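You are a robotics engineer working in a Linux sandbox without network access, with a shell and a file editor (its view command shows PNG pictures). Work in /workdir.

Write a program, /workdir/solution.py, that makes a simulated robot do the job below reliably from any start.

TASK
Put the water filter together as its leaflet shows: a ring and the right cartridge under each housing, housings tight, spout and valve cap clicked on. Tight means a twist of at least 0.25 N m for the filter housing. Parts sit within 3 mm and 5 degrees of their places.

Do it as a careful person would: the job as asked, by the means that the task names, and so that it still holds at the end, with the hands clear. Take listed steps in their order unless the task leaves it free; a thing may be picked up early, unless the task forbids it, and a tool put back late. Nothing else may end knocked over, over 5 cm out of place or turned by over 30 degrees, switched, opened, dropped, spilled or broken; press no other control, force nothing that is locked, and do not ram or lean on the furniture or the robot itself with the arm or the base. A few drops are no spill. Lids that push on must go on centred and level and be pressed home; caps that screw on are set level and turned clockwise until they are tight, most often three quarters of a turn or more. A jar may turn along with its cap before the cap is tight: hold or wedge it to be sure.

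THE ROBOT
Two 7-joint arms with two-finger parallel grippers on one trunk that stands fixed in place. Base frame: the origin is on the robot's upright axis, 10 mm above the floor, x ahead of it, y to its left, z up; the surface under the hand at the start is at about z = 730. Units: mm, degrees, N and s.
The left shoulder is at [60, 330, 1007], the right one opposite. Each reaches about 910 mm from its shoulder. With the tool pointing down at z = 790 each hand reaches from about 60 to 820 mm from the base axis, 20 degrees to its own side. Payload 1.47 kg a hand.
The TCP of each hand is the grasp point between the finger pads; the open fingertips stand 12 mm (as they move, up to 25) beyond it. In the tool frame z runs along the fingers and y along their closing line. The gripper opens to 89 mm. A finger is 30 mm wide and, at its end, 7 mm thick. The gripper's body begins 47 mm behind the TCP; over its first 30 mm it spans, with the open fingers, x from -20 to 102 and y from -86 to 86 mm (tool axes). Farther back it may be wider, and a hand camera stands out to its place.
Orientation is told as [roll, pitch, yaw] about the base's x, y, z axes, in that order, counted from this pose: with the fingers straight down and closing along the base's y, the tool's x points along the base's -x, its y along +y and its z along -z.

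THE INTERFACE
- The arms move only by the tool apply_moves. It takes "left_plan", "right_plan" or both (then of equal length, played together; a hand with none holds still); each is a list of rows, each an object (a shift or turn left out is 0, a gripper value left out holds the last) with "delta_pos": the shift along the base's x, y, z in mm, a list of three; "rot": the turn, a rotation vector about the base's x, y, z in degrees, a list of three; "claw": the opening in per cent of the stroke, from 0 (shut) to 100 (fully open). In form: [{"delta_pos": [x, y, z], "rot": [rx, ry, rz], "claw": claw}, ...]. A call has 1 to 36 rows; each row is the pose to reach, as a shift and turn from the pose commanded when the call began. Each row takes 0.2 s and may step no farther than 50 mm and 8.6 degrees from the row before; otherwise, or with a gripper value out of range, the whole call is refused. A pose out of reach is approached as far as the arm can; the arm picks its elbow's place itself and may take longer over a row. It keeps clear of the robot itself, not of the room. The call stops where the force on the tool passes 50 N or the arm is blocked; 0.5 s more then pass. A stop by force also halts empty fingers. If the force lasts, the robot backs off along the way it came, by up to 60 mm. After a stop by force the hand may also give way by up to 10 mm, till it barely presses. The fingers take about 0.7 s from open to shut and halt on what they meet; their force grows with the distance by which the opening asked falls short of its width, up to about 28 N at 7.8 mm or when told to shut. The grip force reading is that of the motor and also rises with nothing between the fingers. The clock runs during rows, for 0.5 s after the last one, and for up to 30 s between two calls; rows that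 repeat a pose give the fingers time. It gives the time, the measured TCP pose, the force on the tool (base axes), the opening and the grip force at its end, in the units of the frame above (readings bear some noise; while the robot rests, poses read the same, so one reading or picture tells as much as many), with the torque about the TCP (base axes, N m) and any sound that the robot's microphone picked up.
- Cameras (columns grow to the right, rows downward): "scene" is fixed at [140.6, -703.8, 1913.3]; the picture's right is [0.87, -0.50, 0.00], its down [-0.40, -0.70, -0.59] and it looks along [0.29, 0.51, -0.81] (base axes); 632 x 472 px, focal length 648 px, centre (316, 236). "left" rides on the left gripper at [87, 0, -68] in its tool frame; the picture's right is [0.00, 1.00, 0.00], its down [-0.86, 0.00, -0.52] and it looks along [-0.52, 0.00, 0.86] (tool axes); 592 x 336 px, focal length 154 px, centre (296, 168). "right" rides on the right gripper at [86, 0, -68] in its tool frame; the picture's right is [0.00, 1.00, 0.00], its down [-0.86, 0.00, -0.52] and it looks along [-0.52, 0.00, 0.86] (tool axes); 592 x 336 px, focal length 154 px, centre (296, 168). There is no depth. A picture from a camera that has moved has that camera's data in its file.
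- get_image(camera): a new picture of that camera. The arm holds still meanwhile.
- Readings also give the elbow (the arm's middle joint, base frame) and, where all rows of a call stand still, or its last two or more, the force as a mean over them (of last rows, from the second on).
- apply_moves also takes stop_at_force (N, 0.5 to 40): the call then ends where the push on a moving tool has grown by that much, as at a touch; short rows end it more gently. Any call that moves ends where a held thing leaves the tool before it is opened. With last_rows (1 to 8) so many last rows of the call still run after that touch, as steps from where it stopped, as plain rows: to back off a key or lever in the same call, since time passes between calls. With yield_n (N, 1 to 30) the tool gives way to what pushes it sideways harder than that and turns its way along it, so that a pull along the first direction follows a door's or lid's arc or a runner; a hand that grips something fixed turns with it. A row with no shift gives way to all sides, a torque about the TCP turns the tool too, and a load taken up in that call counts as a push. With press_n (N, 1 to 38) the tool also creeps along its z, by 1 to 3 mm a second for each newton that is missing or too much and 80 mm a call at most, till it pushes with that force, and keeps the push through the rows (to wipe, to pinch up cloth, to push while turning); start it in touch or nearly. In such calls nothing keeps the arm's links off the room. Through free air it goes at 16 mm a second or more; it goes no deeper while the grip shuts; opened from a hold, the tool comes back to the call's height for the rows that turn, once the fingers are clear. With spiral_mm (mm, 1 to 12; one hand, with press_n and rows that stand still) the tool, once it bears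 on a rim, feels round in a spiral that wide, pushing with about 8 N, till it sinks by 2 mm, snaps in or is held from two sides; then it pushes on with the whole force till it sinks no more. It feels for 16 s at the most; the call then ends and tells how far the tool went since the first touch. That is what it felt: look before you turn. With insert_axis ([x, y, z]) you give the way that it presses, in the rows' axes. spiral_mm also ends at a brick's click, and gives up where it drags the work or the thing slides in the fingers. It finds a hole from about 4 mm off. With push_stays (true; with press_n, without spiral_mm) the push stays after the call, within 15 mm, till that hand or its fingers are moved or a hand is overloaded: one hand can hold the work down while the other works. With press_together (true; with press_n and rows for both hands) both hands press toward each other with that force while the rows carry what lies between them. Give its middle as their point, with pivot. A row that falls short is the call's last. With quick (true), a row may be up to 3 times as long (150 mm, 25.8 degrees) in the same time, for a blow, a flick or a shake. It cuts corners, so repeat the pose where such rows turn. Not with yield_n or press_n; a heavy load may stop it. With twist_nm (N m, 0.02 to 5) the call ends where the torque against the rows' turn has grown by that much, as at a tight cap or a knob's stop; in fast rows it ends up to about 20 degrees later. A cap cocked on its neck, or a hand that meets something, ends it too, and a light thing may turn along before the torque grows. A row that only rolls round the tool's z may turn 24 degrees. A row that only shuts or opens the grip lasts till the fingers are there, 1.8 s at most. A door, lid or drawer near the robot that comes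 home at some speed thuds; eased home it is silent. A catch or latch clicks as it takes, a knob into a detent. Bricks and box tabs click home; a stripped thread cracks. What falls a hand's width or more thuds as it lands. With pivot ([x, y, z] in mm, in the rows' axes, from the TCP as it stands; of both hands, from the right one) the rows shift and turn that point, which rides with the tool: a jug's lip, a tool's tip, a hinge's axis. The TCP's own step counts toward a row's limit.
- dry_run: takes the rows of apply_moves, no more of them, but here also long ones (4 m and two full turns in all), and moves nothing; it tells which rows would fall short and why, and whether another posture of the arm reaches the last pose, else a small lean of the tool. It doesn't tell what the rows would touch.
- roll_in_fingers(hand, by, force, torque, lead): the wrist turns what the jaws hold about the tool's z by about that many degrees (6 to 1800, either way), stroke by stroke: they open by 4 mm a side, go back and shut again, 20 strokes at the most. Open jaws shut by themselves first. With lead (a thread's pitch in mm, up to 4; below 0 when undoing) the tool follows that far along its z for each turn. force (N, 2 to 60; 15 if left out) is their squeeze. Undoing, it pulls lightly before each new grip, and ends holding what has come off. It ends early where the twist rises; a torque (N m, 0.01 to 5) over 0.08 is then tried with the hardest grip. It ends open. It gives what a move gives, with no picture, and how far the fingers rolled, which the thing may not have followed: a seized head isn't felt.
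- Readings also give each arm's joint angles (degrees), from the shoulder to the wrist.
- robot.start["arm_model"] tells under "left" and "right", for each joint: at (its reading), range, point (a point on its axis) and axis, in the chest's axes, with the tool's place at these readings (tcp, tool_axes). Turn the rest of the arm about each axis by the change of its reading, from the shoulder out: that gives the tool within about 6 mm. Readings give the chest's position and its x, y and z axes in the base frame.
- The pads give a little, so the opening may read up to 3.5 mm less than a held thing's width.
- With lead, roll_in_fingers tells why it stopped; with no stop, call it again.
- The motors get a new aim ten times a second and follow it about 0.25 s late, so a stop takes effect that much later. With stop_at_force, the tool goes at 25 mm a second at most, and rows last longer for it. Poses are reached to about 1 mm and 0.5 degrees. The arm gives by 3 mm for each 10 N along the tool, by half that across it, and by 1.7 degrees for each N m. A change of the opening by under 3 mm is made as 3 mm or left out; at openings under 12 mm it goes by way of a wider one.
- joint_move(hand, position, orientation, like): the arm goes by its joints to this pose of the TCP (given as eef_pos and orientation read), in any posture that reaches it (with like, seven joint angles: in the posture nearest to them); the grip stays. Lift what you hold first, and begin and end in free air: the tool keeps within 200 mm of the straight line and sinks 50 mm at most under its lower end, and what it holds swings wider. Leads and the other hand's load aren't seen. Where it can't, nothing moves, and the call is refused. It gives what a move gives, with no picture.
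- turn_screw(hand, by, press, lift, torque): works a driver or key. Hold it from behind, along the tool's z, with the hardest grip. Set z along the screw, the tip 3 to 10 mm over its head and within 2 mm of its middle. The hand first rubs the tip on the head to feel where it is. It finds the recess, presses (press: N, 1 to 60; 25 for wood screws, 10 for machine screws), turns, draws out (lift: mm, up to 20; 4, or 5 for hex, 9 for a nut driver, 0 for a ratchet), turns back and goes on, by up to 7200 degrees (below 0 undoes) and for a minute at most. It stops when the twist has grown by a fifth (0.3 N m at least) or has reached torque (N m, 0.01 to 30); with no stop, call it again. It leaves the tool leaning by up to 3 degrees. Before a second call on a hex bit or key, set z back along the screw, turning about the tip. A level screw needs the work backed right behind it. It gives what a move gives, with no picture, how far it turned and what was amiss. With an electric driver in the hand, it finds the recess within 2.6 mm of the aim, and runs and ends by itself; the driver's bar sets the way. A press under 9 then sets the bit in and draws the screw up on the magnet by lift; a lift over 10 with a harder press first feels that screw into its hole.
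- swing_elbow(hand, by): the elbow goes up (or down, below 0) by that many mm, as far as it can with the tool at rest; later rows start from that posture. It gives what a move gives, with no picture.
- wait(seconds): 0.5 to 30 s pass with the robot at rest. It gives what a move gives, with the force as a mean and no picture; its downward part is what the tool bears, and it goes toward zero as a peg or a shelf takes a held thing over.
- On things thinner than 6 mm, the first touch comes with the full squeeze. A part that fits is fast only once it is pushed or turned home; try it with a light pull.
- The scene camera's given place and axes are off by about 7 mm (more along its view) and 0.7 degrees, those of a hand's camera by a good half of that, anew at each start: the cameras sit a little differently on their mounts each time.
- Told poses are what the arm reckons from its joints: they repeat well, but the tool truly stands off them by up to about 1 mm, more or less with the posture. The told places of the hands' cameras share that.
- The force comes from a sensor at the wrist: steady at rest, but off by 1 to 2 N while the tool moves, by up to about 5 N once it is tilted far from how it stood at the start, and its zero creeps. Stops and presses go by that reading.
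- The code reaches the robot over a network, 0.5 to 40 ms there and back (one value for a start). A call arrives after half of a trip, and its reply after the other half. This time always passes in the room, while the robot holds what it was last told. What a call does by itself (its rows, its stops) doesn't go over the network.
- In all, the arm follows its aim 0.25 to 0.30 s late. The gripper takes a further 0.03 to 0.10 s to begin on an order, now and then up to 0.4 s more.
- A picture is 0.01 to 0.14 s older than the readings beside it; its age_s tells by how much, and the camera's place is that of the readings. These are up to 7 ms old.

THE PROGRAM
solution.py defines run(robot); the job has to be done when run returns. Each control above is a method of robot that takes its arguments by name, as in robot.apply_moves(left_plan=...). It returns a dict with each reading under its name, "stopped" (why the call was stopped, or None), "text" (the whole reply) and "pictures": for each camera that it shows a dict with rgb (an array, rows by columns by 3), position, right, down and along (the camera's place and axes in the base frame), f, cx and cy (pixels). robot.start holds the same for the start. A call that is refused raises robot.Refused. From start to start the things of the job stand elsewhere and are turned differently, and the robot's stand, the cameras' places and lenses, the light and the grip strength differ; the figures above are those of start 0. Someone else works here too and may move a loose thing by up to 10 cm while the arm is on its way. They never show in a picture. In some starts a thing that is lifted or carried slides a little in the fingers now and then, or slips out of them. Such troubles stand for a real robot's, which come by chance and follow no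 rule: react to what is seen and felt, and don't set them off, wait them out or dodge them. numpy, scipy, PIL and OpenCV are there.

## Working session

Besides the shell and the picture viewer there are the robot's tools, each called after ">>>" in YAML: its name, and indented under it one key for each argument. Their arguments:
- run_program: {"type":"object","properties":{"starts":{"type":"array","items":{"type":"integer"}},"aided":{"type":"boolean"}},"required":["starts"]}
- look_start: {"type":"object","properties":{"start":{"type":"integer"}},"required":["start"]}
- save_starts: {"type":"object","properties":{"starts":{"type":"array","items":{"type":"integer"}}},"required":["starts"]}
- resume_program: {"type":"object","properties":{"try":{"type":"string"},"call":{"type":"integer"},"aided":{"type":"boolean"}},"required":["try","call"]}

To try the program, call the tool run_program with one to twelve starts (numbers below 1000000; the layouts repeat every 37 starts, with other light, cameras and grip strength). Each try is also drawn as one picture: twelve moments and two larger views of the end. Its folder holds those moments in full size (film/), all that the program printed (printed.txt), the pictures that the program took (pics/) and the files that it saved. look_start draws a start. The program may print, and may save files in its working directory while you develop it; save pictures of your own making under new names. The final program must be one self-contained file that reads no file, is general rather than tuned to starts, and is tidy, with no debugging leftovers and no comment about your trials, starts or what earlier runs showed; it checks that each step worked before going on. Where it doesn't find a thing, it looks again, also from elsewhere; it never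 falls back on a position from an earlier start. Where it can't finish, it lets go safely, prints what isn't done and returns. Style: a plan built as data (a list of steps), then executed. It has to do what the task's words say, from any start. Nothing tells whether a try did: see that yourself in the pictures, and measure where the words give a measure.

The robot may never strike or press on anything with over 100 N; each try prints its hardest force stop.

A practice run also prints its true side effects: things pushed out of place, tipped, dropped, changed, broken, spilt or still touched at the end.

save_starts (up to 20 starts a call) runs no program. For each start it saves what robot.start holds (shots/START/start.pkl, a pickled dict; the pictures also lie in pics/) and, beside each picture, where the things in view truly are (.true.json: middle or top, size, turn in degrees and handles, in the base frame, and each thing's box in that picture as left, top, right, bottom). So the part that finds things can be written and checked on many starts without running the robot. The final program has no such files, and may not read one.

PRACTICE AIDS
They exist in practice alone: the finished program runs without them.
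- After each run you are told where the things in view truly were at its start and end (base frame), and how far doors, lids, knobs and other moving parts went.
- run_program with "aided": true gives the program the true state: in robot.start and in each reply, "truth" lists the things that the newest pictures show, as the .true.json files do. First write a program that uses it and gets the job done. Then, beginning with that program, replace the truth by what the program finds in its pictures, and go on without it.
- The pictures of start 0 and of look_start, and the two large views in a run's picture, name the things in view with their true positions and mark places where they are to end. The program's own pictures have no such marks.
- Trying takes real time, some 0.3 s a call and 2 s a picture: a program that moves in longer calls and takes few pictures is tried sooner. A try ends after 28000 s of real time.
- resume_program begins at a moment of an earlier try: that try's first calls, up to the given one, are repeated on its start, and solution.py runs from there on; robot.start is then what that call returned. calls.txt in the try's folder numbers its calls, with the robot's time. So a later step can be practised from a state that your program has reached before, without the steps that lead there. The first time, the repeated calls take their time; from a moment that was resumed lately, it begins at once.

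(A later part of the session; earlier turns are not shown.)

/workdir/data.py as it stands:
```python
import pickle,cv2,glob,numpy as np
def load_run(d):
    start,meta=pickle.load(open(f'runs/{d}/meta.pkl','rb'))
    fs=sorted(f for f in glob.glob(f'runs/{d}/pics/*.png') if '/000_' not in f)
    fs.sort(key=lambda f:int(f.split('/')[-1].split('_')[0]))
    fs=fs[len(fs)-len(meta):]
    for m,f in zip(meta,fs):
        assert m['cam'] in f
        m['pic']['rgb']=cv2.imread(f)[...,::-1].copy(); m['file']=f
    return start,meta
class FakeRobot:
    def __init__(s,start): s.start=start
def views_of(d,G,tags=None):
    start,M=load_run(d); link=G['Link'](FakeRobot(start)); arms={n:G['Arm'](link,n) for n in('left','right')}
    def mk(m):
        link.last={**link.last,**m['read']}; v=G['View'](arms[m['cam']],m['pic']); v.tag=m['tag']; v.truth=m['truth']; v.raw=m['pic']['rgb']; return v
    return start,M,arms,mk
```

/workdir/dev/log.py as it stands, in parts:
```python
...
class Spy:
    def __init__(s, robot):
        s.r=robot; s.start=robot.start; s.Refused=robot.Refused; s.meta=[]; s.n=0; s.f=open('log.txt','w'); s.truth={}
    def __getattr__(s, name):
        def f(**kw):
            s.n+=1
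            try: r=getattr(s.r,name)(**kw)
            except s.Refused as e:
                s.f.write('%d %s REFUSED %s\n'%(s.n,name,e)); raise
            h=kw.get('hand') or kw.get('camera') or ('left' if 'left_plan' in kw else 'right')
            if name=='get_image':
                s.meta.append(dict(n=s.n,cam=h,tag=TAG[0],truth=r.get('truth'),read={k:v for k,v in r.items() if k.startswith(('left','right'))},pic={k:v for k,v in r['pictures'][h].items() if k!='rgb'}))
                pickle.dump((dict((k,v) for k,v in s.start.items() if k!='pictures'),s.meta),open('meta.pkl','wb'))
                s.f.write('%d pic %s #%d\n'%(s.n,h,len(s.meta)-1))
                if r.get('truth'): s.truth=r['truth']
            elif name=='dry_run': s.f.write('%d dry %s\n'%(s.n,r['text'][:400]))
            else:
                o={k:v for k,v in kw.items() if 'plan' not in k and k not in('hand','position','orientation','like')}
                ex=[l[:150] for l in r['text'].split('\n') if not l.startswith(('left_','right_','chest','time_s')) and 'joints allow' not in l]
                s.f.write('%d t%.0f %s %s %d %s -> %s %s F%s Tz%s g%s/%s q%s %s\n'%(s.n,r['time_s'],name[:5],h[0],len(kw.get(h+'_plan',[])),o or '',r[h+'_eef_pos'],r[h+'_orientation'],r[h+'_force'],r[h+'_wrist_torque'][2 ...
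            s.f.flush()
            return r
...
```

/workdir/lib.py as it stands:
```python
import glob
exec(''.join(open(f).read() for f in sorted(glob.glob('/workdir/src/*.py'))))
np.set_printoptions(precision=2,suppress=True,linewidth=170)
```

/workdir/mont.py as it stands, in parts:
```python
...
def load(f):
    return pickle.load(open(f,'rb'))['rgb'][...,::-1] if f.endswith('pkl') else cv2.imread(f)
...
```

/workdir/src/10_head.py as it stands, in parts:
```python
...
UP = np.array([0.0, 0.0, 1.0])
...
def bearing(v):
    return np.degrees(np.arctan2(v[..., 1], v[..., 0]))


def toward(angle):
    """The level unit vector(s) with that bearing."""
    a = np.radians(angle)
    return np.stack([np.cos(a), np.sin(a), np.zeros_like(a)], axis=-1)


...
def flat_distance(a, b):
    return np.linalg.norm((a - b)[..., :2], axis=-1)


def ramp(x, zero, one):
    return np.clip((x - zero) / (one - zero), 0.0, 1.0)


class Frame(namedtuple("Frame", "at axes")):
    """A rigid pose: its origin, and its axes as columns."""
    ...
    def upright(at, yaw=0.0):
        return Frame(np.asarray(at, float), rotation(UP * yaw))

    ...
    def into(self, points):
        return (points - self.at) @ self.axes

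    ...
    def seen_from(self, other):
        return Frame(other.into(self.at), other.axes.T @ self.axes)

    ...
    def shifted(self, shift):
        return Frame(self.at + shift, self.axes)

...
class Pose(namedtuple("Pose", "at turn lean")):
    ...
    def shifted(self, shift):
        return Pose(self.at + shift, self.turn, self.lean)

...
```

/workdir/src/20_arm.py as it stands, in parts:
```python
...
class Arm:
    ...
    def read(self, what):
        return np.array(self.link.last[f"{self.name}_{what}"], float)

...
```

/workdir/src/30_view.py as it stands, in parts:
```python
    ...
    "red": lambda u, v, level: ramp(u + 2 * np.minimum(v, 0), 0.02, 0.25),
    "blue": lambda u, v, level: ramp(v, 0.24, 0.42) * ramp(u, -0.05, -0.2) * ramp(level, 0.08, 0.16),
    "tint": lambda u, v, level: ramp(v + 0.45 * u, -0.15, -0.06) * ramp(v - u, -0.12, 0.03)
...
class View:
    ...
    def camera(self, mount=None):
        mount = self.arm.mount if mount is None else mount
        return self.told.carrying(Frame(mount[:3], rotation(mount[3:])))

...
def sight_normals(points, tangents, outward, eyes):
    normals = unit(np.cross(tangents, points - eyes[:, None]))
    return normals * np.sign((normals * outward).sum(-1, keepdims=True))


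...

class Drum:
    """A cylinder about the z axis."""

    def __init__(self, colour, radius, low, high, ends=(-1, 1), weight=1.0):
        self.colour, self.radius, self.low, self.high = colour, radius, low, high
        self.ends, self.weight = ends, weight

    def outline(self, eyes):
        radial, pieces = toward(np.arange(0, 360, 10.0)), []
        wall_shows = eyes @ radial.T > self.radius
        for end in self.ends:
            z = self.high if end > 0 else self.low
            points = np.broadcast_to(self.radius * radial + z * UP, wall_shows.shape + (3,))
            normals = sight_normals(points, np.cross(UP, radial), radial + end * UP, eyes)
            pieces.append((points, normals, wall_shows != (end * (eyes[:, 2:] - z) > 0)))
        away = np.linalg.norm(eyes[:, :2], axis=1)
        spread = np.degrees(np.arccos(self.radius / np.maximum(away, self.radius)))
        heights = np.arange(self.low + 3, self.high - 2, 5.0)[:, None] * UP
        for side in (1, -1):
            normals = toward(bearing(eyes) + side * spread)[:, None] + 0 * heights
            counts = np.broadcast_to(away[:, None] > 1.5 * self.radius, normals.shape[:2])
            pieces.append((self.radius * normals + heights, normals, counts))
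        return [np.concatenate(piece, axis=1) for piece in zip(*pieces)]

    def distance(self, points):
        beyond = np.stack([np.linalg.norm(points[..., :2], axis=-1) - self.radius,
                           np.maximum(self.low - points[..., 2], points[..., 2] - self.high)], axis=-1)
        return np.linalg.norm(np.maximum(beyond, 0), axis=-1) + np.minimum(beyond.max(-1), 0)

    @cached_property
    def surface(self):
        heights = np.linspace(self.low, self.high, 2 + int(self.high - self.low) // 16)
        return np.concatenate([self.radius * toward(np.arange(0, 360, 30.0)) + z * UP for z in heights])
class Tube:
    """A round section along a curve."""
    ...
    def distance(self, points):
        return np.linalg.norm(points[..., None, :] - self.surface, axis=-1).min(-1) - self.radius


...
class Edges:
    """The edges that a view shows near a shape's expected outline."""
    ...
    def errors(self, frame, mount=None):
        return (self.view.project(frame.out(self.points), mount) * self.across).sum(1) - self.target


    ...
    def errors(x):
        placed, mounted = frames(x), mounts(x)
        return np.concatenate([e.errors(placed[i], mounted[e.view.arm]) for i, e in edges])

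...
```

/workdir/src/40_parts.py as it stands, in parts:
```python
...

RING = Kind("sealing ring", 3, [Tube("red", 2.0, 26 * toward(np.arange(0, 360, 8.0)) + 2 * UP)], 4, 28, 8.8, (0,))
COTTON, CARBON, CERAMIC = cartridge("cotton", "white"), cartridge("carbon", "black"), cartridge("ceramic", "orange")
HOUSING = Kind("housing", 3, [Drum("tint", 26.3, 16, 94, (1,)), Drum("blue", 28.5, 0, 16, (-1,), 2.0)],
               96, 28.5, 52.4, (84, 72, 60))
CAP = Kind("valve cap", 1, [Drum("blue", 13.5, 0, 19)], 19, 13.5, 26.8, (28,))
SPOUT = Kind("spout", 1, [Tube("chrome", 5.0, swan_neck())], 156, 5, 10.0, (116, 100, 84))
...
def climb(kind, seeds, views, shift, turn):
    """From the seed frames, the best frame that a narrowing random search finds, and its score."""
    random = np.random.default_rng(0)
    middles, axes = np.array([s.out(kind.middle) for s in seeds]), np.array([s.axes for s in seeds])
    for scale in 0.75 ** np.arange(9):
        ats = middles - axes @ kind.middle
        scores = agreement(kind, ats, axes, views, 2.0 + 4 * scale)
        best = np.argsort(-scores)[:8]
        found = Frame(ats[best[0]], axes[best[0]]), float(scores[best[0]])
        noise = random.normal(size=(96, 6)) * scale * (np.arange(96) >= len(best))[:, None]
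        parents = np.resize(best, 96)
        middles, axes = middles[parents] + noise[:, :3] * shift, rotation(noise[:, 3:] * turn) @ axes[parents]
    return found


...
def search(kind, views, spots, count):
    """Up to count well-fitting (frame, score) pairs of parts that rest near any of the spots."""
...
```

View /workdir/v/a.png

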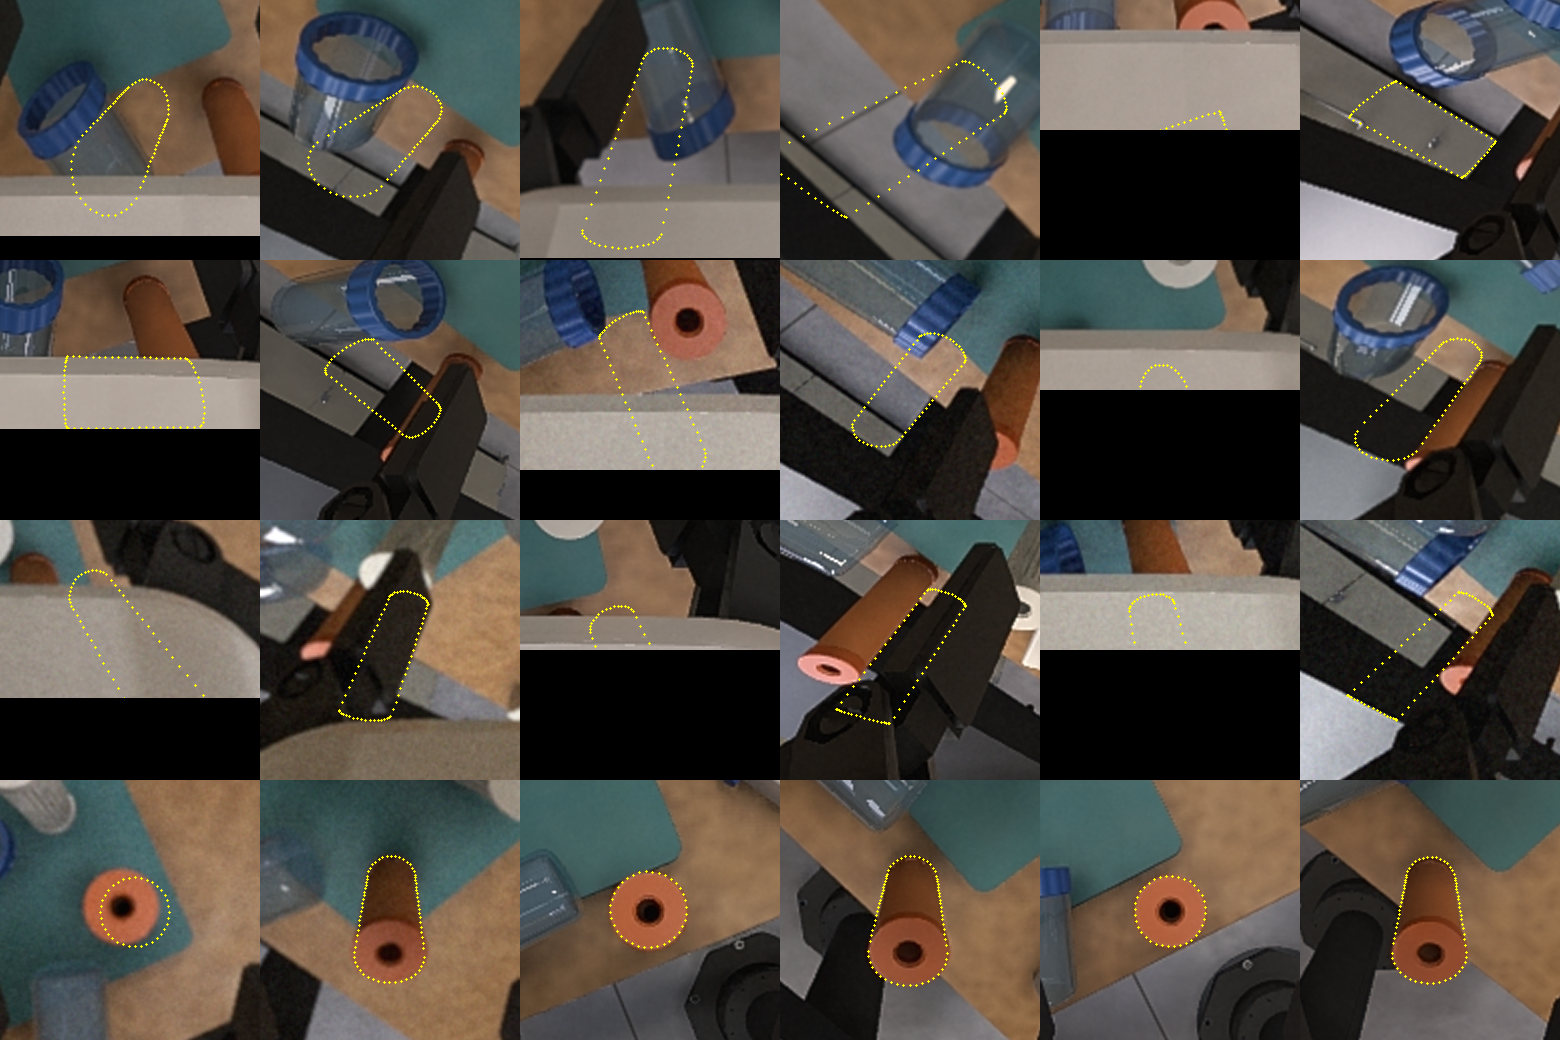

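```bash
cd /workdir && python - <<'E'
from lib import *; from data import *
start,M,arms,mk=views_of(f'009_start9',globals())
print(M[8]['read'],M[8]['pic'].keys(),[m['pic'].get('age_s') for m in M])
s=pickle.load(open('shots/9/start.pkl','rb'))
for n in arms:
    p=s['pictures'][n]; c=Frame(np.array(p['position']),np.array([p['right'],p['down'],p['along']]).T)
    print(c.seen_from(arms[n].frame))
E
sed -n 17,24p runs/009_start9/log.txt | cut -c1-250; sed -n 17,24p runs/009_start9/calls.txt | cut -c1-200
```

```text
{} dict_keys(['position', 'right', 'down', 'along', 'f', 'cx', 'cy', 'age_s', 'rgb']) [0.078, 0.037, 0.031, 0.026, 0.028, 0.021, 0.015, 0.018, 0.044, 0.015, 0.041, 0.035, 0.038, 0.032, 0.025, 0.028, 0.022, 0.025, 0.019, 0.045, 0.024, 0.018, 0.022, 0.016, 0.042, 0.047, 0.04, 0.018, 0.022, 0.048, 0.018, 0.034]
Frame(at=array([ 86.4,  -1.1, -67.6]), axes=array([[-0.  , -0.86, -0.52],
       [ 1.  , -0.  , -0.  ],
       [-0.  , -0.52,  0.86]]))
Frame(at=array([ 85.9 ,   0.22, -66.8 ]), axes=array([[-0.  , -0.86, -0.52],
       [ 1.  , -0.  , -0.  ],
       [-0.  , -0.52,  0.86]]))
17 t27 apply l 15  -> [440.3, -52.9, 933.5] [-0.3, 0.0, -135.3] F[0.1, 0.0, 0.0] Tz-0.01 g88.9/0.0 q[18, 17, 31, 103, -10, 62, 97] 
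18 pic left #7
19 t31 apply l 17  -> [474.2, 125.3, 887.3] [0.0, 31.2, 153.8] F[0.3, 0.2, -0.2] Tz-0.03 g88.9/0.0 q[21, -7, 7, 154, 5, 2, -4] 
20 pic left #8
21 t34 apply l 13  -> [509.2, 108.4, 888.2] [0.3, -0.3, -136.4] F[-0.1, -0.2, -0.2] Tz0.0 g88.9/0.1 q[5, 12, 22, 117, -5, 52, 74] 
22 pic left #9
23 t37 apply l 14  -> [567.6, 137.8, 888.7] [0.1, 31.3, 159.6] F[0.3, -0.1, -0.5] Tz0.0 g88.9/0.3 q[-7, 8, 25, 137, -18, 5, 14] 
24 pic left #10
17 26.9 s apply_moves
18 26.9 s get_image
19 30.8 s apply_moves
20 30.8 s get_image
21 33.9 s apply_moves
22 34.0 s get_image
23 37.3 s apply_moves
24 37.3 s get_image
```

```bash
cd /workdir && python - <<'E'
s=open('data.py').read()
s=s.replace("    return start,meta","""    if not meta[-1]['read']:
        import re; last={}; by={m['n']:m for m in meta}
        for l in open(f'runs/{d}/log.txt'):
            q=re.search(r' ([lr]) \\d+ .*-> (\\[.*?\\]) (\\[.*?\\]) F.* g([\\d.]+)/',l)
            if q: h={'l':'left','r':'right'}[q[1]]; last.update({h+'_eef_pos':eval(q[2]),h+'_orientation':eval(q[3]),h+'_finger_gap':float(q[4])})
            if int(l.split()[0]) in by: by[int(l.split()[0])]['read']=dict(last)
    return start,meta""")
open('data.py','w').write(s)
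s=open('dev/log.py').read()
s=s.replace("s.truth={}","s.truth={}; s.last=dict(robot.start)").replace("            h=kw.get('hand')","            s.last.update(r)\n            h=kw.get('hand')").replace("read={k:v for k,v in r.items()","read={k:v for k,v in s.last.items()")
open('dev/log.py','w').write(s)
E
python t_cal.py | grep err; python t_close.py ring; python t_close.py cartr; python t_close.py cap
```

```text
0 err 0.16 [ 0.94 -0.49  0.16] -0.14 [ 4.13 -3.05  0.29 -0.22 -0.11  0.11] [-3.08  1.73 -7.04 -0.02 -0.28  0.14] 0.8 1.4
4 err 0.18 [ 0.98  0.62 -0.51] 0.02 [ 3.37 -1.99 -1.92 -0.08 -0.14  0.26] [ 1.46  3.69 -5.6  -0.13  0.19 -0.  ] 0.8 1.3
8 err 0.18 [-0.4  -0.44 -0.57] -0.07 [ 1.94 -1.99 -4.1   0.18  0.1   0.  ] [ 1.46  1.36 -1.22 -0.11 -0.4   0.16] 0.8 1.2
9 err 0.17 [ 0.1  -0.47  0.4 ] 0.00 [ 4.89  2.55 -6.53  0.11 -0.13  0.25] [-2.54 -1.59 -0.27 -0.55  0.15 -0.16] 0.8 1.4
27 err 0.18 [-1.04 -0.69 -0.94] -0.17 [ 1.18 -2.02 -5.8  -0.19  0.25 -0.09] [ 0.99 -4.79 -3.12 -0.01  0.12 -0.29] 0.8 1.3
29 err 0.26 [ 0.64  1.01 -0.26] 0.29 [ 4.19  2.98  7.69 -0.25  0.38  0.45] [ 0.51 -3.1   1.97  0.39  0.31 -0.27] 0.8 1.6
35 err 0.19 [-0.25  0.32 -1.1 ] -0.18 [ 2.01 -1.92 -1.41 -0.15 -0.02 -0.39] [-2.63 -0.3  -2.27 -0.19  0.16  0.48] 0.8 1.2
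30 err 0.20 [ 0.62 -1.13 -0.23] -0.19 [ 2.06 -0.84  0.31 -0.12  0.18  0.1 ] [-1.63  3.89 -3.46  0.21  0.25 -0.1 ] 0.8 1.4
0 sealing 0.0s 0.96 [ 1.3 -0.5 -2. ] t7.1 -> 1.00 [0.8 0.2 1.7] t2.0
4 sealing 0.0s 1.00 [ 0.5  0.4 -0.1] t1.8 -> 1.00 [0.5 1.1 0.6] t1.2
8 sealing 0.0s 1.00 [ 0.4 -0.2  0.2] t0.4 -> 1.00 [0.7 0.2 0.7] t2.2
9 sealing 0.0s 0.99 [ 0.1 -1.3 -0.7] t2.3 -> 1.00 [ 0.8 -0.6  0.7] t2.1
27 sealing 0.0s 0.99 [-0.  -0.  -1.2] t1.3 -> 1.00 [0.3 0.2 0.9] t1.0
29 sealing 0.0s 0.98 [-0.5  0.3 -1.3] t0.7 -> 1.00 [-0.2  0.9  2.1] t0.8
35 sealing 0.0s 1.00 [-0.1  0.4 -1.1] t0.8 -> 1.00 [0.1 1.1 0.6] t1.1
30 sealing 0.0s 0.99 [-0.2 -0.2 -0.1] t3.4 -> 0.98 [-0.3  0.2  0.7] t2.2
0 cotton  0.1s 0.85 [0.4 0.5 0.7] t0.5 -> 0.83 [0.8 0.2 0.8] t0.3
4 cotton  0.1s 0.84 [-0.8  2.2  5.3] t1.2 -> 0.88 [-1.   1.1  1. ] t0.6
8 cotton  0.1s 0.93 [1.1 0.1 2. ] t1.6 -> 0.95 [ 0.5 -0.6  0. ] t0.4
9 cotton  0.1s 0.86 [1.  1.3 5.2] t1.8 -> 0.85 [0.4 0.3 1.5] t0.2
27 cotton  0.1s 0.89 [-0.6  0.8  2. ] t1.0 -> 0.86 [-0.7 -0.2  0.1] t0.8
29 cotton  0.1s 0.91 [1.4 1.6 1.6] t2.1 -> 0.80 [ 1.1  0.6 -0.4] t1.1
35 cotton  0.1s 0.98 [0.4 0.8 1.4] t0.6 -> 0.95 [ 0.3 -0.4 -0.4] t0.5
30 cotton  0.1s 0.84 [-0.   0.8  2.3] t1.2 -> 0.85 [-0.1  0.2  0.8] t0.4
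0 carbon  0.1s 0.73 [ 0.4 -0.7 -0. ] t1.4 -> 0.81 [ 0.6 -0.2 -0.3] t0.3
4 carbon  0.1s 0.72 [-0.5 -1.6 -2.2] t4.2 -> 0.77 [-0.2  0.3 -0.4] t0.5
8 carbon  0.1s 0.77 [0.3 0.3 0.5] t1.4 -> 0.81 [-0.2 -0.7 -1.5] t0.2
9 carbon  0.1s 0.67 [ 0.6  0.9 -8.6] t4.9 -> 0.61 [  0.7   0.3 -11.2] t4.1
27 carbon  0.1s 0.87 [ 0.5  1.5 -2.5] t0.9 -> 1.00 [ 0.4  0.3 -0.3] t0.4
29 carbon  0.1s 0.73 [ 0.9 -0.2 -0.3] t2.5 -> 0.79 [ 1.5  1.4 -0.3] t1.2
35 carbon  0.1s 0.81 [1.9 0.8 3.1] t1.8 -> 0.82 [-0.3  0.6 -1.9] t0.2
30 carbon  0.1s 0.82 [-0.4 -2.1 -1.1] t2.6 -> 0.94 [ 1.  -0.6 -0.1] t0.3
0 ceramic 0.1s 0.99 [-0.  -0.3  0.4] t1.1 -> 1.00 [0.6 0.4 0.3] t0.2
4 ceramic 0.1s 0.92 [-1.7 -3.9 -1.2] t6.9 -> 0.88 [-1.4 -3.4 -0.4] t6.2
8 ceramic 0.1s 0.99 [-1.2 -2.6 -3.4] t1.2 -> 1.00 [-0.1 -0.7 -0.5] t0.3
9 ceramic 0.1s 0.90 [-3.3 -3.9 -3.4] t5.2 -> 0.95 [ 0.2 -0.6  0.1] t0.8
27 ceramic 0.1s 0.97 [-1.7 -0.3 -4.3] t2.3 -> 0.98 [-0.1  0.2 -0.9] t0.6
29 ceramic 0.1s 0.99 [ 1.1 -1.6 -1.2] t2.0 -> 0.93 [ 1.4 -1.1 -0.5] t1.2
35 ceramic 0.1s 0.99 [ 0.6 -0.2  0.2] t1.0 -> 1.00 [ 0.9 -0.3 -0.2] t0.6
30 ceramic 0.1s 0.97 [-1.6 -2.1 -3.1] t2.9 -> 0.98 [0.2 0.  0. ] t0.6
0 valve c 0.1s 0.68 [-0.2 -1.2 -3.4] t7.0 -> 0.92 [ 0.6 -0.5 -2.5] t3.0
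4 valve c 0.1s 0.93 [ 0.2  0.1 -2.6] t5.1 -> 1.00 [ 0.6  1.3 -0.1] t0.7
8 valve c 0.1s 0.96 [-0.  -0.8 -5.7] t-13.4L -> 0.88 [-0.1 -1.6 -6.2] t-15.7L
9 valve c 0.1s 0.85 [-1.3 -2.5 -3.6] t5.9 -> 0.99 [-1.2 -2.2 -5.2] t5.9
27 valve c 0.1s 0.76 [-0.9 -0.3 -3.2] t8.6 -> 0.96 [-0.7 -0.5 -3.9] t5.1
29 valve c 0.1s 0.88 [-0.7 -0.5 -4.2] t-25.5L -> 0.77 [-0.5  0.4 -3.1] t-19.7L
35 valve c 0.1s 0.90 [-1.9 -1.4 -4.6] t6.3 -> 0.97 [-0.4 -0.2 -0.9] t3.4
30 valve c 0.1s 0.72 [-0.7 -1.  -4.1] t7.5 -> 0.88 [-0.7 -0.8 -3.5] t4.8
```

View /workdir/v/a.png

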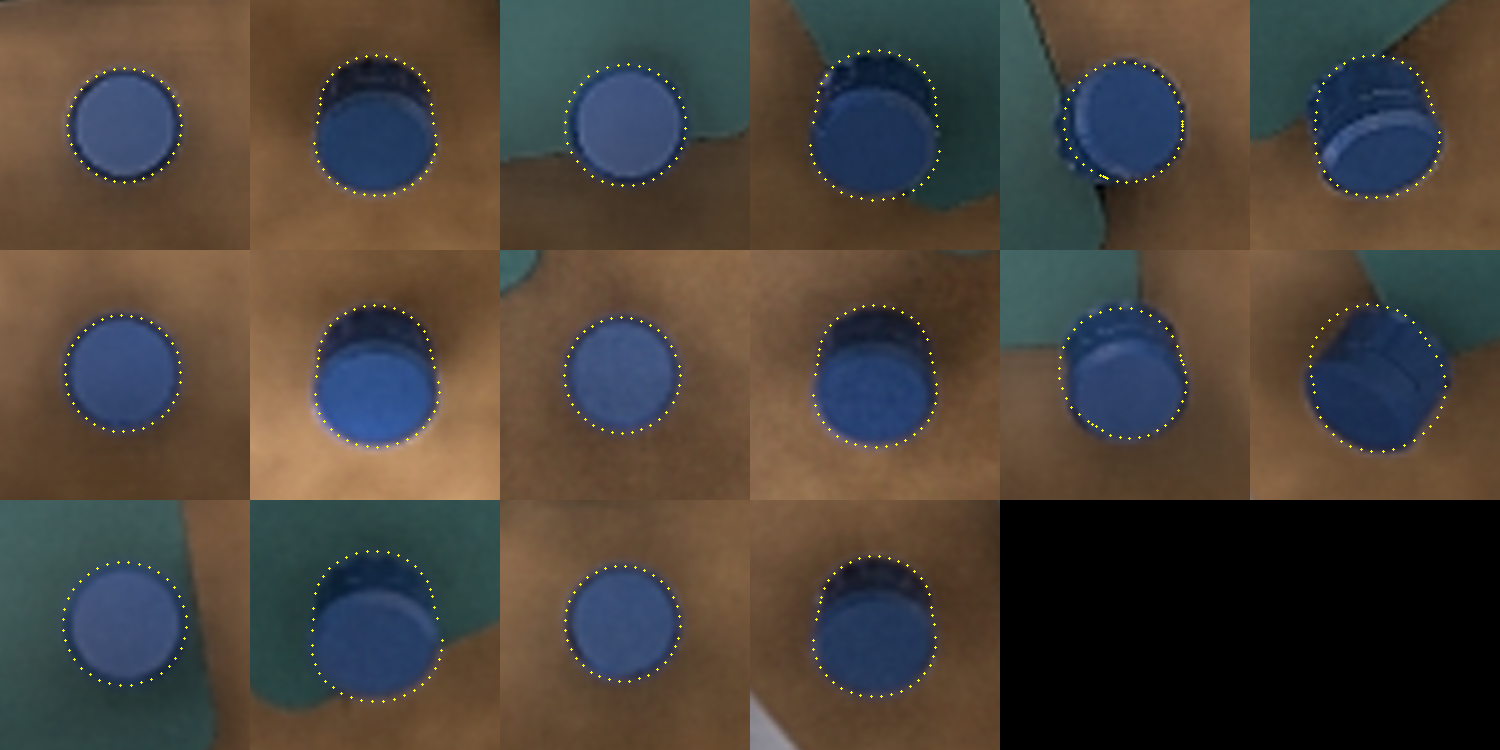

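```bash
cd /workdir && python - <<'E'
s=open('src/30_view.py').read()
s=s.replace('''ramp(v, 0.24, 0.42) * ramp(u, -0.05, -0.2) * ramp(level, 0.08, 0.16)''','''ramp(v + 0.2 * u, 0.12, 0.28) * ramp(v - u, 0.1, 0.25) * ramp(level, 0.08, 0.16)''')
a=s.index('class Drum:'); b=s.index('    def distance(self, points):\n        beyond = np.stack')
s=s[:a]+'''class Drum:
    """A cylinder about the z axis, whose upper edge may be rounded off by a bevel."""

    def __init__(self, colour, radius, low, high, ends=(-1, 1), bevel=0.0, weight=1.0):
        self.colour, self.radius, self.low, self.high = colour, radius, low, high
        self.ends, self.bevel, self.weight = ends, bevel, weight

    def outline(self, eyes):
        radial, pieces = toward(np.arange(0, 360, 10.0)), []
        wall_shows = eyes @ radial.T > self.radius
        for end in self.ends:
            z, bevel = (self.high, self.bevel) if end > 0 else (self.low, 0.0)
            core = (self.radius - bevel) * radial + (z - bevel) * UP
            normals = sight_normals(core, np.cross(UP, radial), radial + end * UP, eyes)
            pieces.append((core + bevel * normals, normals, wall_shows != (end * (eyes[:, 2:] - z) > 0)))
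        away = np.linalg.norm(eyes[:, :2], axis=1)
        spread = np.degrees(np.arccos(self.radius / np.maximum(away, self.radius)))
        heights = np.arange(self.low + 2, self.high - self.bevel - 1, 4.0)[:, None] * UP
        for side in (1, -1):
            normals = toward(bearing(eyes) + side * spread)[:, None] + 0 * heights
            counts = np.broadcast_to(away[:, None] > 1.5 * self.radius, normals.shape[:2])
            pieces.append((self.radius * normals + heights, normals, counts))
        return [np.concatenate(piece, axis=1) for piece in zip(*pieces)]

'''+s[b:]
open('src/30_view.py','w').write(s)
s=open('src/40_parts.py').read()
s=s.replace('(-1,), 2.0)','(-1,), weight=2.0)')
open('src/40_parts.py','w').write(s)
E
cat > t_dims.py <<'E'
from lib import *; from data import *; from mont import *; from draw import *
cal=pickle.load(open('cal9.pkl','rb'))
def obs(n):
  out=[]
  for r in [0,4,8,9,27,29,35,30]:
    start,M,arms,mk=views_of(f'009_start{r}',globals())
    F,mo=cal[r]; z=F[0][0][2]
    for a in arms: arms[a].mount=mo[a]
    for i,m in enumerate(M[:-1]):
        if m['tag']!='above '+n: continue
        V=[mk(m),mk(M[i+1])]; c=V[1].tool.at
        t=min((t for t in V[1].truth if t['name']==n),key=lambda t:flat_distance(c,np.array(t['centre'])))
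        if t['tilt']<3 and flat_distance(c,np.array(t['centre']))<5: out.append((V,Frame.upright(t['centre'][:2]+t['foot_top_z'][:1])))
  return out
def dims(n,make,p):
    O=obs(n); x=np.r_[p,np.zeros(2*len(O))]; k=len(p)
    for it in range(6):
        rows=[]
        for i,(V,f) in enumerate(O):
            for v in V:
                for j,sh in enumerate(make(x[:k])):
                    g=f.shifted(np.r_[x[k+2*i:k+2*i+2],0]); e=Edges(v,sh,g,3)
                    eye=g.into(v.camera().at)[None]; P=sh.outline(eye)[0][0]
                    idx=[np.argmin(np.linalg.norm(P-q,axis=1)) for q in e.points]
                    rows.append((i,j,f,e,eye,idx,len(P)))
        def E(x):
            S=make(x[:k]); o=[]
            for i,j,f,e,eye,idx,n in rows:
                P=S[j].outline(eye)[0][0]
                if len(P)==n: e.points=P[idx]
                o.append(e.errors(f.shifted(np.r_[x[k+2*i:k+2*i+2],0])))
            return np.concatenate(o)
        x=least_squares(E,x,loss='cauchy',f_scale=.5,max_nfev=8).x
    print(n,x[:k],'med',np.median(abs(E(x))),'xy sd',x[k:].std())
dims('valve cap',lambda p:[Drum('blue',p[0],p[1],p[2],bevel=p[3])],[13.5,0,19,2.5])
dims('filter housing',lambda p:[Drum('tint',p[0],16,p[1],(1,),p[2]),Drum('blue',p[3],p[4],16,(-1,))],[26.3,96,4,28.5,0])
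dims('ceramic cartridge',lambda p:[Drum('orange',p[0],p[1],p[2],bevel=p[3])],[18.2,0,92,.5])
dims('carbon cartridge',lambda p:[Drum('black',p[0],p[1],p[2],bevel=p[3])],[18.2,0,92,.5])
dims('cotton cartridge',lambda p:[Drum('white',p[0],p[1],p[2],bevel=p[3])],[18.2,0,92,.5])
dims('sealing ring',lambda p:[Tube("red", p[0], p[1] * toward(np.arange(0, 360, 8.0)) + p[2] * UP)],[2,26,2])
E
python t_dims.py
```

```text
valve cap [13.05 -0.88 16.65  0.11] med 0.202816599786388 xy sd 0.5599214734470191
filter housing [26.46 98.27 12.34 28.28 -0.55] med 0.7004566052427776 xy sd 0.685003655659143
ceramic cartridge [18.44 39.22 58.97 -1.17] med 0.5902902573590438 xy sd 0.9207623099977759
carbon cartridge [  15.46 -149.06  -79.15  -24.5 ] med 11.69904647341157 xy sd 4.869472780238288
cotton cartridge [ 17.77   0.12  66.53 -29.32] med 0.42627402459739017 xy sd 0.3878871575682701
sealing ring [ 2.13 26.46  2.14] med 0.17688062665141047 xy sd 0.49464877736950347
```

```bash
cd /workdir && python - <<'E'
s=open('src/40_parts.py').read()
s=s.replace('Drum("blue", 13.5, 0, 19)','Drum("blue", 13.1, 0, 18, bevel=1.0)').replace('Drum("tint", 26.3, 16, 94, (1,))','Drum("tint", 26.3, 16, 96, (1,), 7.0)').replace('Tube("red", 2.0, 26 *','Tube("red", 2.1, 26.3 *')
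s=s.replace('''    for scale in 0.75 ** np.arange(9):''','''    for scale in 0.8 ** np.arange(12):''').replace('2.0 + 4 * scale','1.0 + 4 * scale')
open('src/40_parts.py','w').write(s)
E
python t_close.py cap; python t_close.py cartr | cut -d'>' -f2 | paste - - - -; python t_close.py hous
```

```text
0 valve c 0.1s 0.98 [ 0.1 -0.8 -2.6] t6.6 -> 1.00 [ 0.8 -0.  -0.6] t2.2
4 valve c 0.1s 0.97 [ 0.1  0.6 -0.5] t3.3 -> 0.93 [0.4 1.7 2. ] t8.1
8 valve c 0.1s 0.96 [ 0.4 -0.3 -0.9] t-6.4L -> 1.00 [ 0.7 -0.3 -1.2] t-0.6L
9 valve c 0.1s 0.98 [-1. -2. -3.] t11.0 -> 1.00 [-0.3 -1.6 -2. ] t1.7
27 valve c 0.1s 0.98 [-0.6 -0.5 -2.1] t8.6 -> 1.00 [-0.2 -0.4 -2. ] t2.6
29 valve c 0.1s 0.93 [ 0.1  0.3 -0.2] t-10.7L -> 0.99 [0.1 0.6 0.5] t-2.5L
35 valve c 0.1s 0.96 [-0.9 -0.3 -0.9] t4.8 -> 0.98 [0.2 0.3 1.6] t1.0
30 valve c 0.1s 0.97 [-1.  -0.9 -1.8] t2.8 -> 1.00 [-0.4  0.1 -0.4] t1.7
 0.80 [0.8 0.1 0.8] t0.4	 0.81 [-2.  -3.5  0.5] t7.1	 0.92 [ 0.5 -0.6  0. ] t0.4	 0.86 [0.3 0.1 1.5] t0.2
 0.88 [-0.7 -0.2 -0. ] t0.7	 0.84 [ 1.1  0.7 -0.4] t1.0	 0.97 [ 0.2 -0.4 -0.4] t0.5	 0.85 [-0.1  0.2  0.8] t0.4
 0.86 [ 0.7 -0.2 -0.2] t0.2	 0.83 [-0.2  0.6  0.2] t0.3	 0.82 [-0.3 -0.9 -1.7] t0.3	 0.67 [ 1.   1.5 -9.2] t3.2
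 1.00 [ 0.4  0.3 -0.3] t0.4	 0.80 [ 1.4  1.2 -0.6] t1.0	 0.86 [-0.3  0.7 -2. ] t0.2	 0.89 [ 1.  -0.7 -0. ] t0.1
 0.99 [0.5 0.3 0.2] t0.1	 0.88 [-1.5 -3.5 -0.4] t6.5	 0.99 [-0.2 -0.8 -0.6] t0.3	 0.87 [-2.6 -2.8 -0.3] t6.0
 0.99 [-0.1  0.4 -0.8] t0.5	 0.97 [ 1.2 -1.2 -0.5] t1.0	 0.99 [ 0.9 -0.2 -0.1] t0.6	 0.97 [ 0.  -0.2 -0.1] t0.8
0 filter  0.2s 0.46 [ 0.6 -3.2 -0.7] t-2.4L -> 0.43 [ 1.9 -3.  -0. ] t1.2L
0 filter  0.1s 0.74 [ 0.7 -2.2 -4. ] t1.8L -> 0.78 [ 1.  -2.1 -4. ] t4.6L
0 filter  0.1s 0.71 [ 0.2 -0.7 -2.5] t-1.7L -> 0.80 [ 0.5 -0.3 -0.8] t-0.7L
4 filter  0.1s 0.58 [ 0.2  0.7 -3.1] t0.9L -> 0.74 [-0.6  0.8  0.1] t-3.0L
4 filter  0.2s 0.67 [-0.3 -0.3 -1.6] t0.5 -> 0.63 [-0.5  1.2 -0.9] t0.5
4 filter  0.2s 0.75 [-0.2  0.7  0.3] t1.4 -> 0.78 [-0.5  1.5  0.7] t1.0
8 filter  0.1s 0.51 [-1.2 -0.7 -1.8] t0.9 -> 0.47 [-0.8 -0.4 -2.4] t0.2
8 filter  0.1s 0.66 [-1.2 -0.8 -1.9] t1.7 -> 0.65 [-0.9  0.4 -0.6] t0.7
8 filter  0.1s 0.73 [-1.6 -1.7 -4.2] t1.3 -> 0.69 [-1.3  0.5 -1. ] t2.0
9 filter  0.1s 0.57 [-2.1 -1.  -1. ] t4.9L -> 0.86 [-0.5  0.8 -0.9] t3.0L
9 filter  0.1s 0.60 [-0.6 -0.6 -1.4] t0.6 -> 0.59 [-1.1 -1.1 -0.4] t2.3
9 filter  0.1s 0.68 [-0.5 -0.2 -1.2] t0.7 -> 0.68 [-0.7 -1.3 -0.7] t2.7
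27 filter  0.2s 0.62 [-0.1 -1.1 -1.9] t-1.5L -> 0.70 [-1.4 -0.2 -2.4] t2.7L
27 filter  0.2s 0.74 [-0.1 -0.   0.3] t-0.6L -> 0.84 [-1.1 -0.4 -2.3] t3.5L
27 filter  0.1s 0.75 [-6.8  3.6 -1. ] t11.1 -> 0.73 [-5.   3.1 -2.3] t8.0
29 filter  0.2s 0.61 [-0.1 -0.3 -2.3] t-2.5L -> 0.71 [-0.3 -0.  -0. ] t-0.7L
29 filter  0.1s 0.63 [ 0.8 -0.8 -4.7] t1.5 -> 0.56 [ 1.9  0.2 -2.2] t2.9
29 filter  0.2s 0.68 [ 0.6  2.1 -1.7] t1.5 -> 0.60 [ 0.6  2.6 -0.9] t1.3
35 filter  0.1s 0.53 [-0.8 -0.9 -0.5] t0.4L -> 0.54 [0.5 0.3 0. ] t1.5L
35 filter  0.1s 0.48 [-0.4 -0.1 -2.1] t3.0 -> 0.50 [0.7 0.6 0.2] t0.7
35 filter  0.1s 0.77 [-0.2 -0.8 -3.1] t1.1 -> 0.72 [ 0.1  0.1 -1.8] t0.4
30 filter  0.1s 0.74 [ 1.  -2.8 -5. ] t3.4L -> 0.74 [ 0.6 -2.2 -4.1] t5.2L
30 filter  0.1s 0.74 [-0.1  0.  -0.3] t1.2 -> 0.77 [ 0.4  0.7 -0.7] t0.3
30 filter  0.1s 0.73 [ 0.3 -0.   0.3] t0.6 -> 0.73 [ 0.5  0.3 -0.6] t0.5
```

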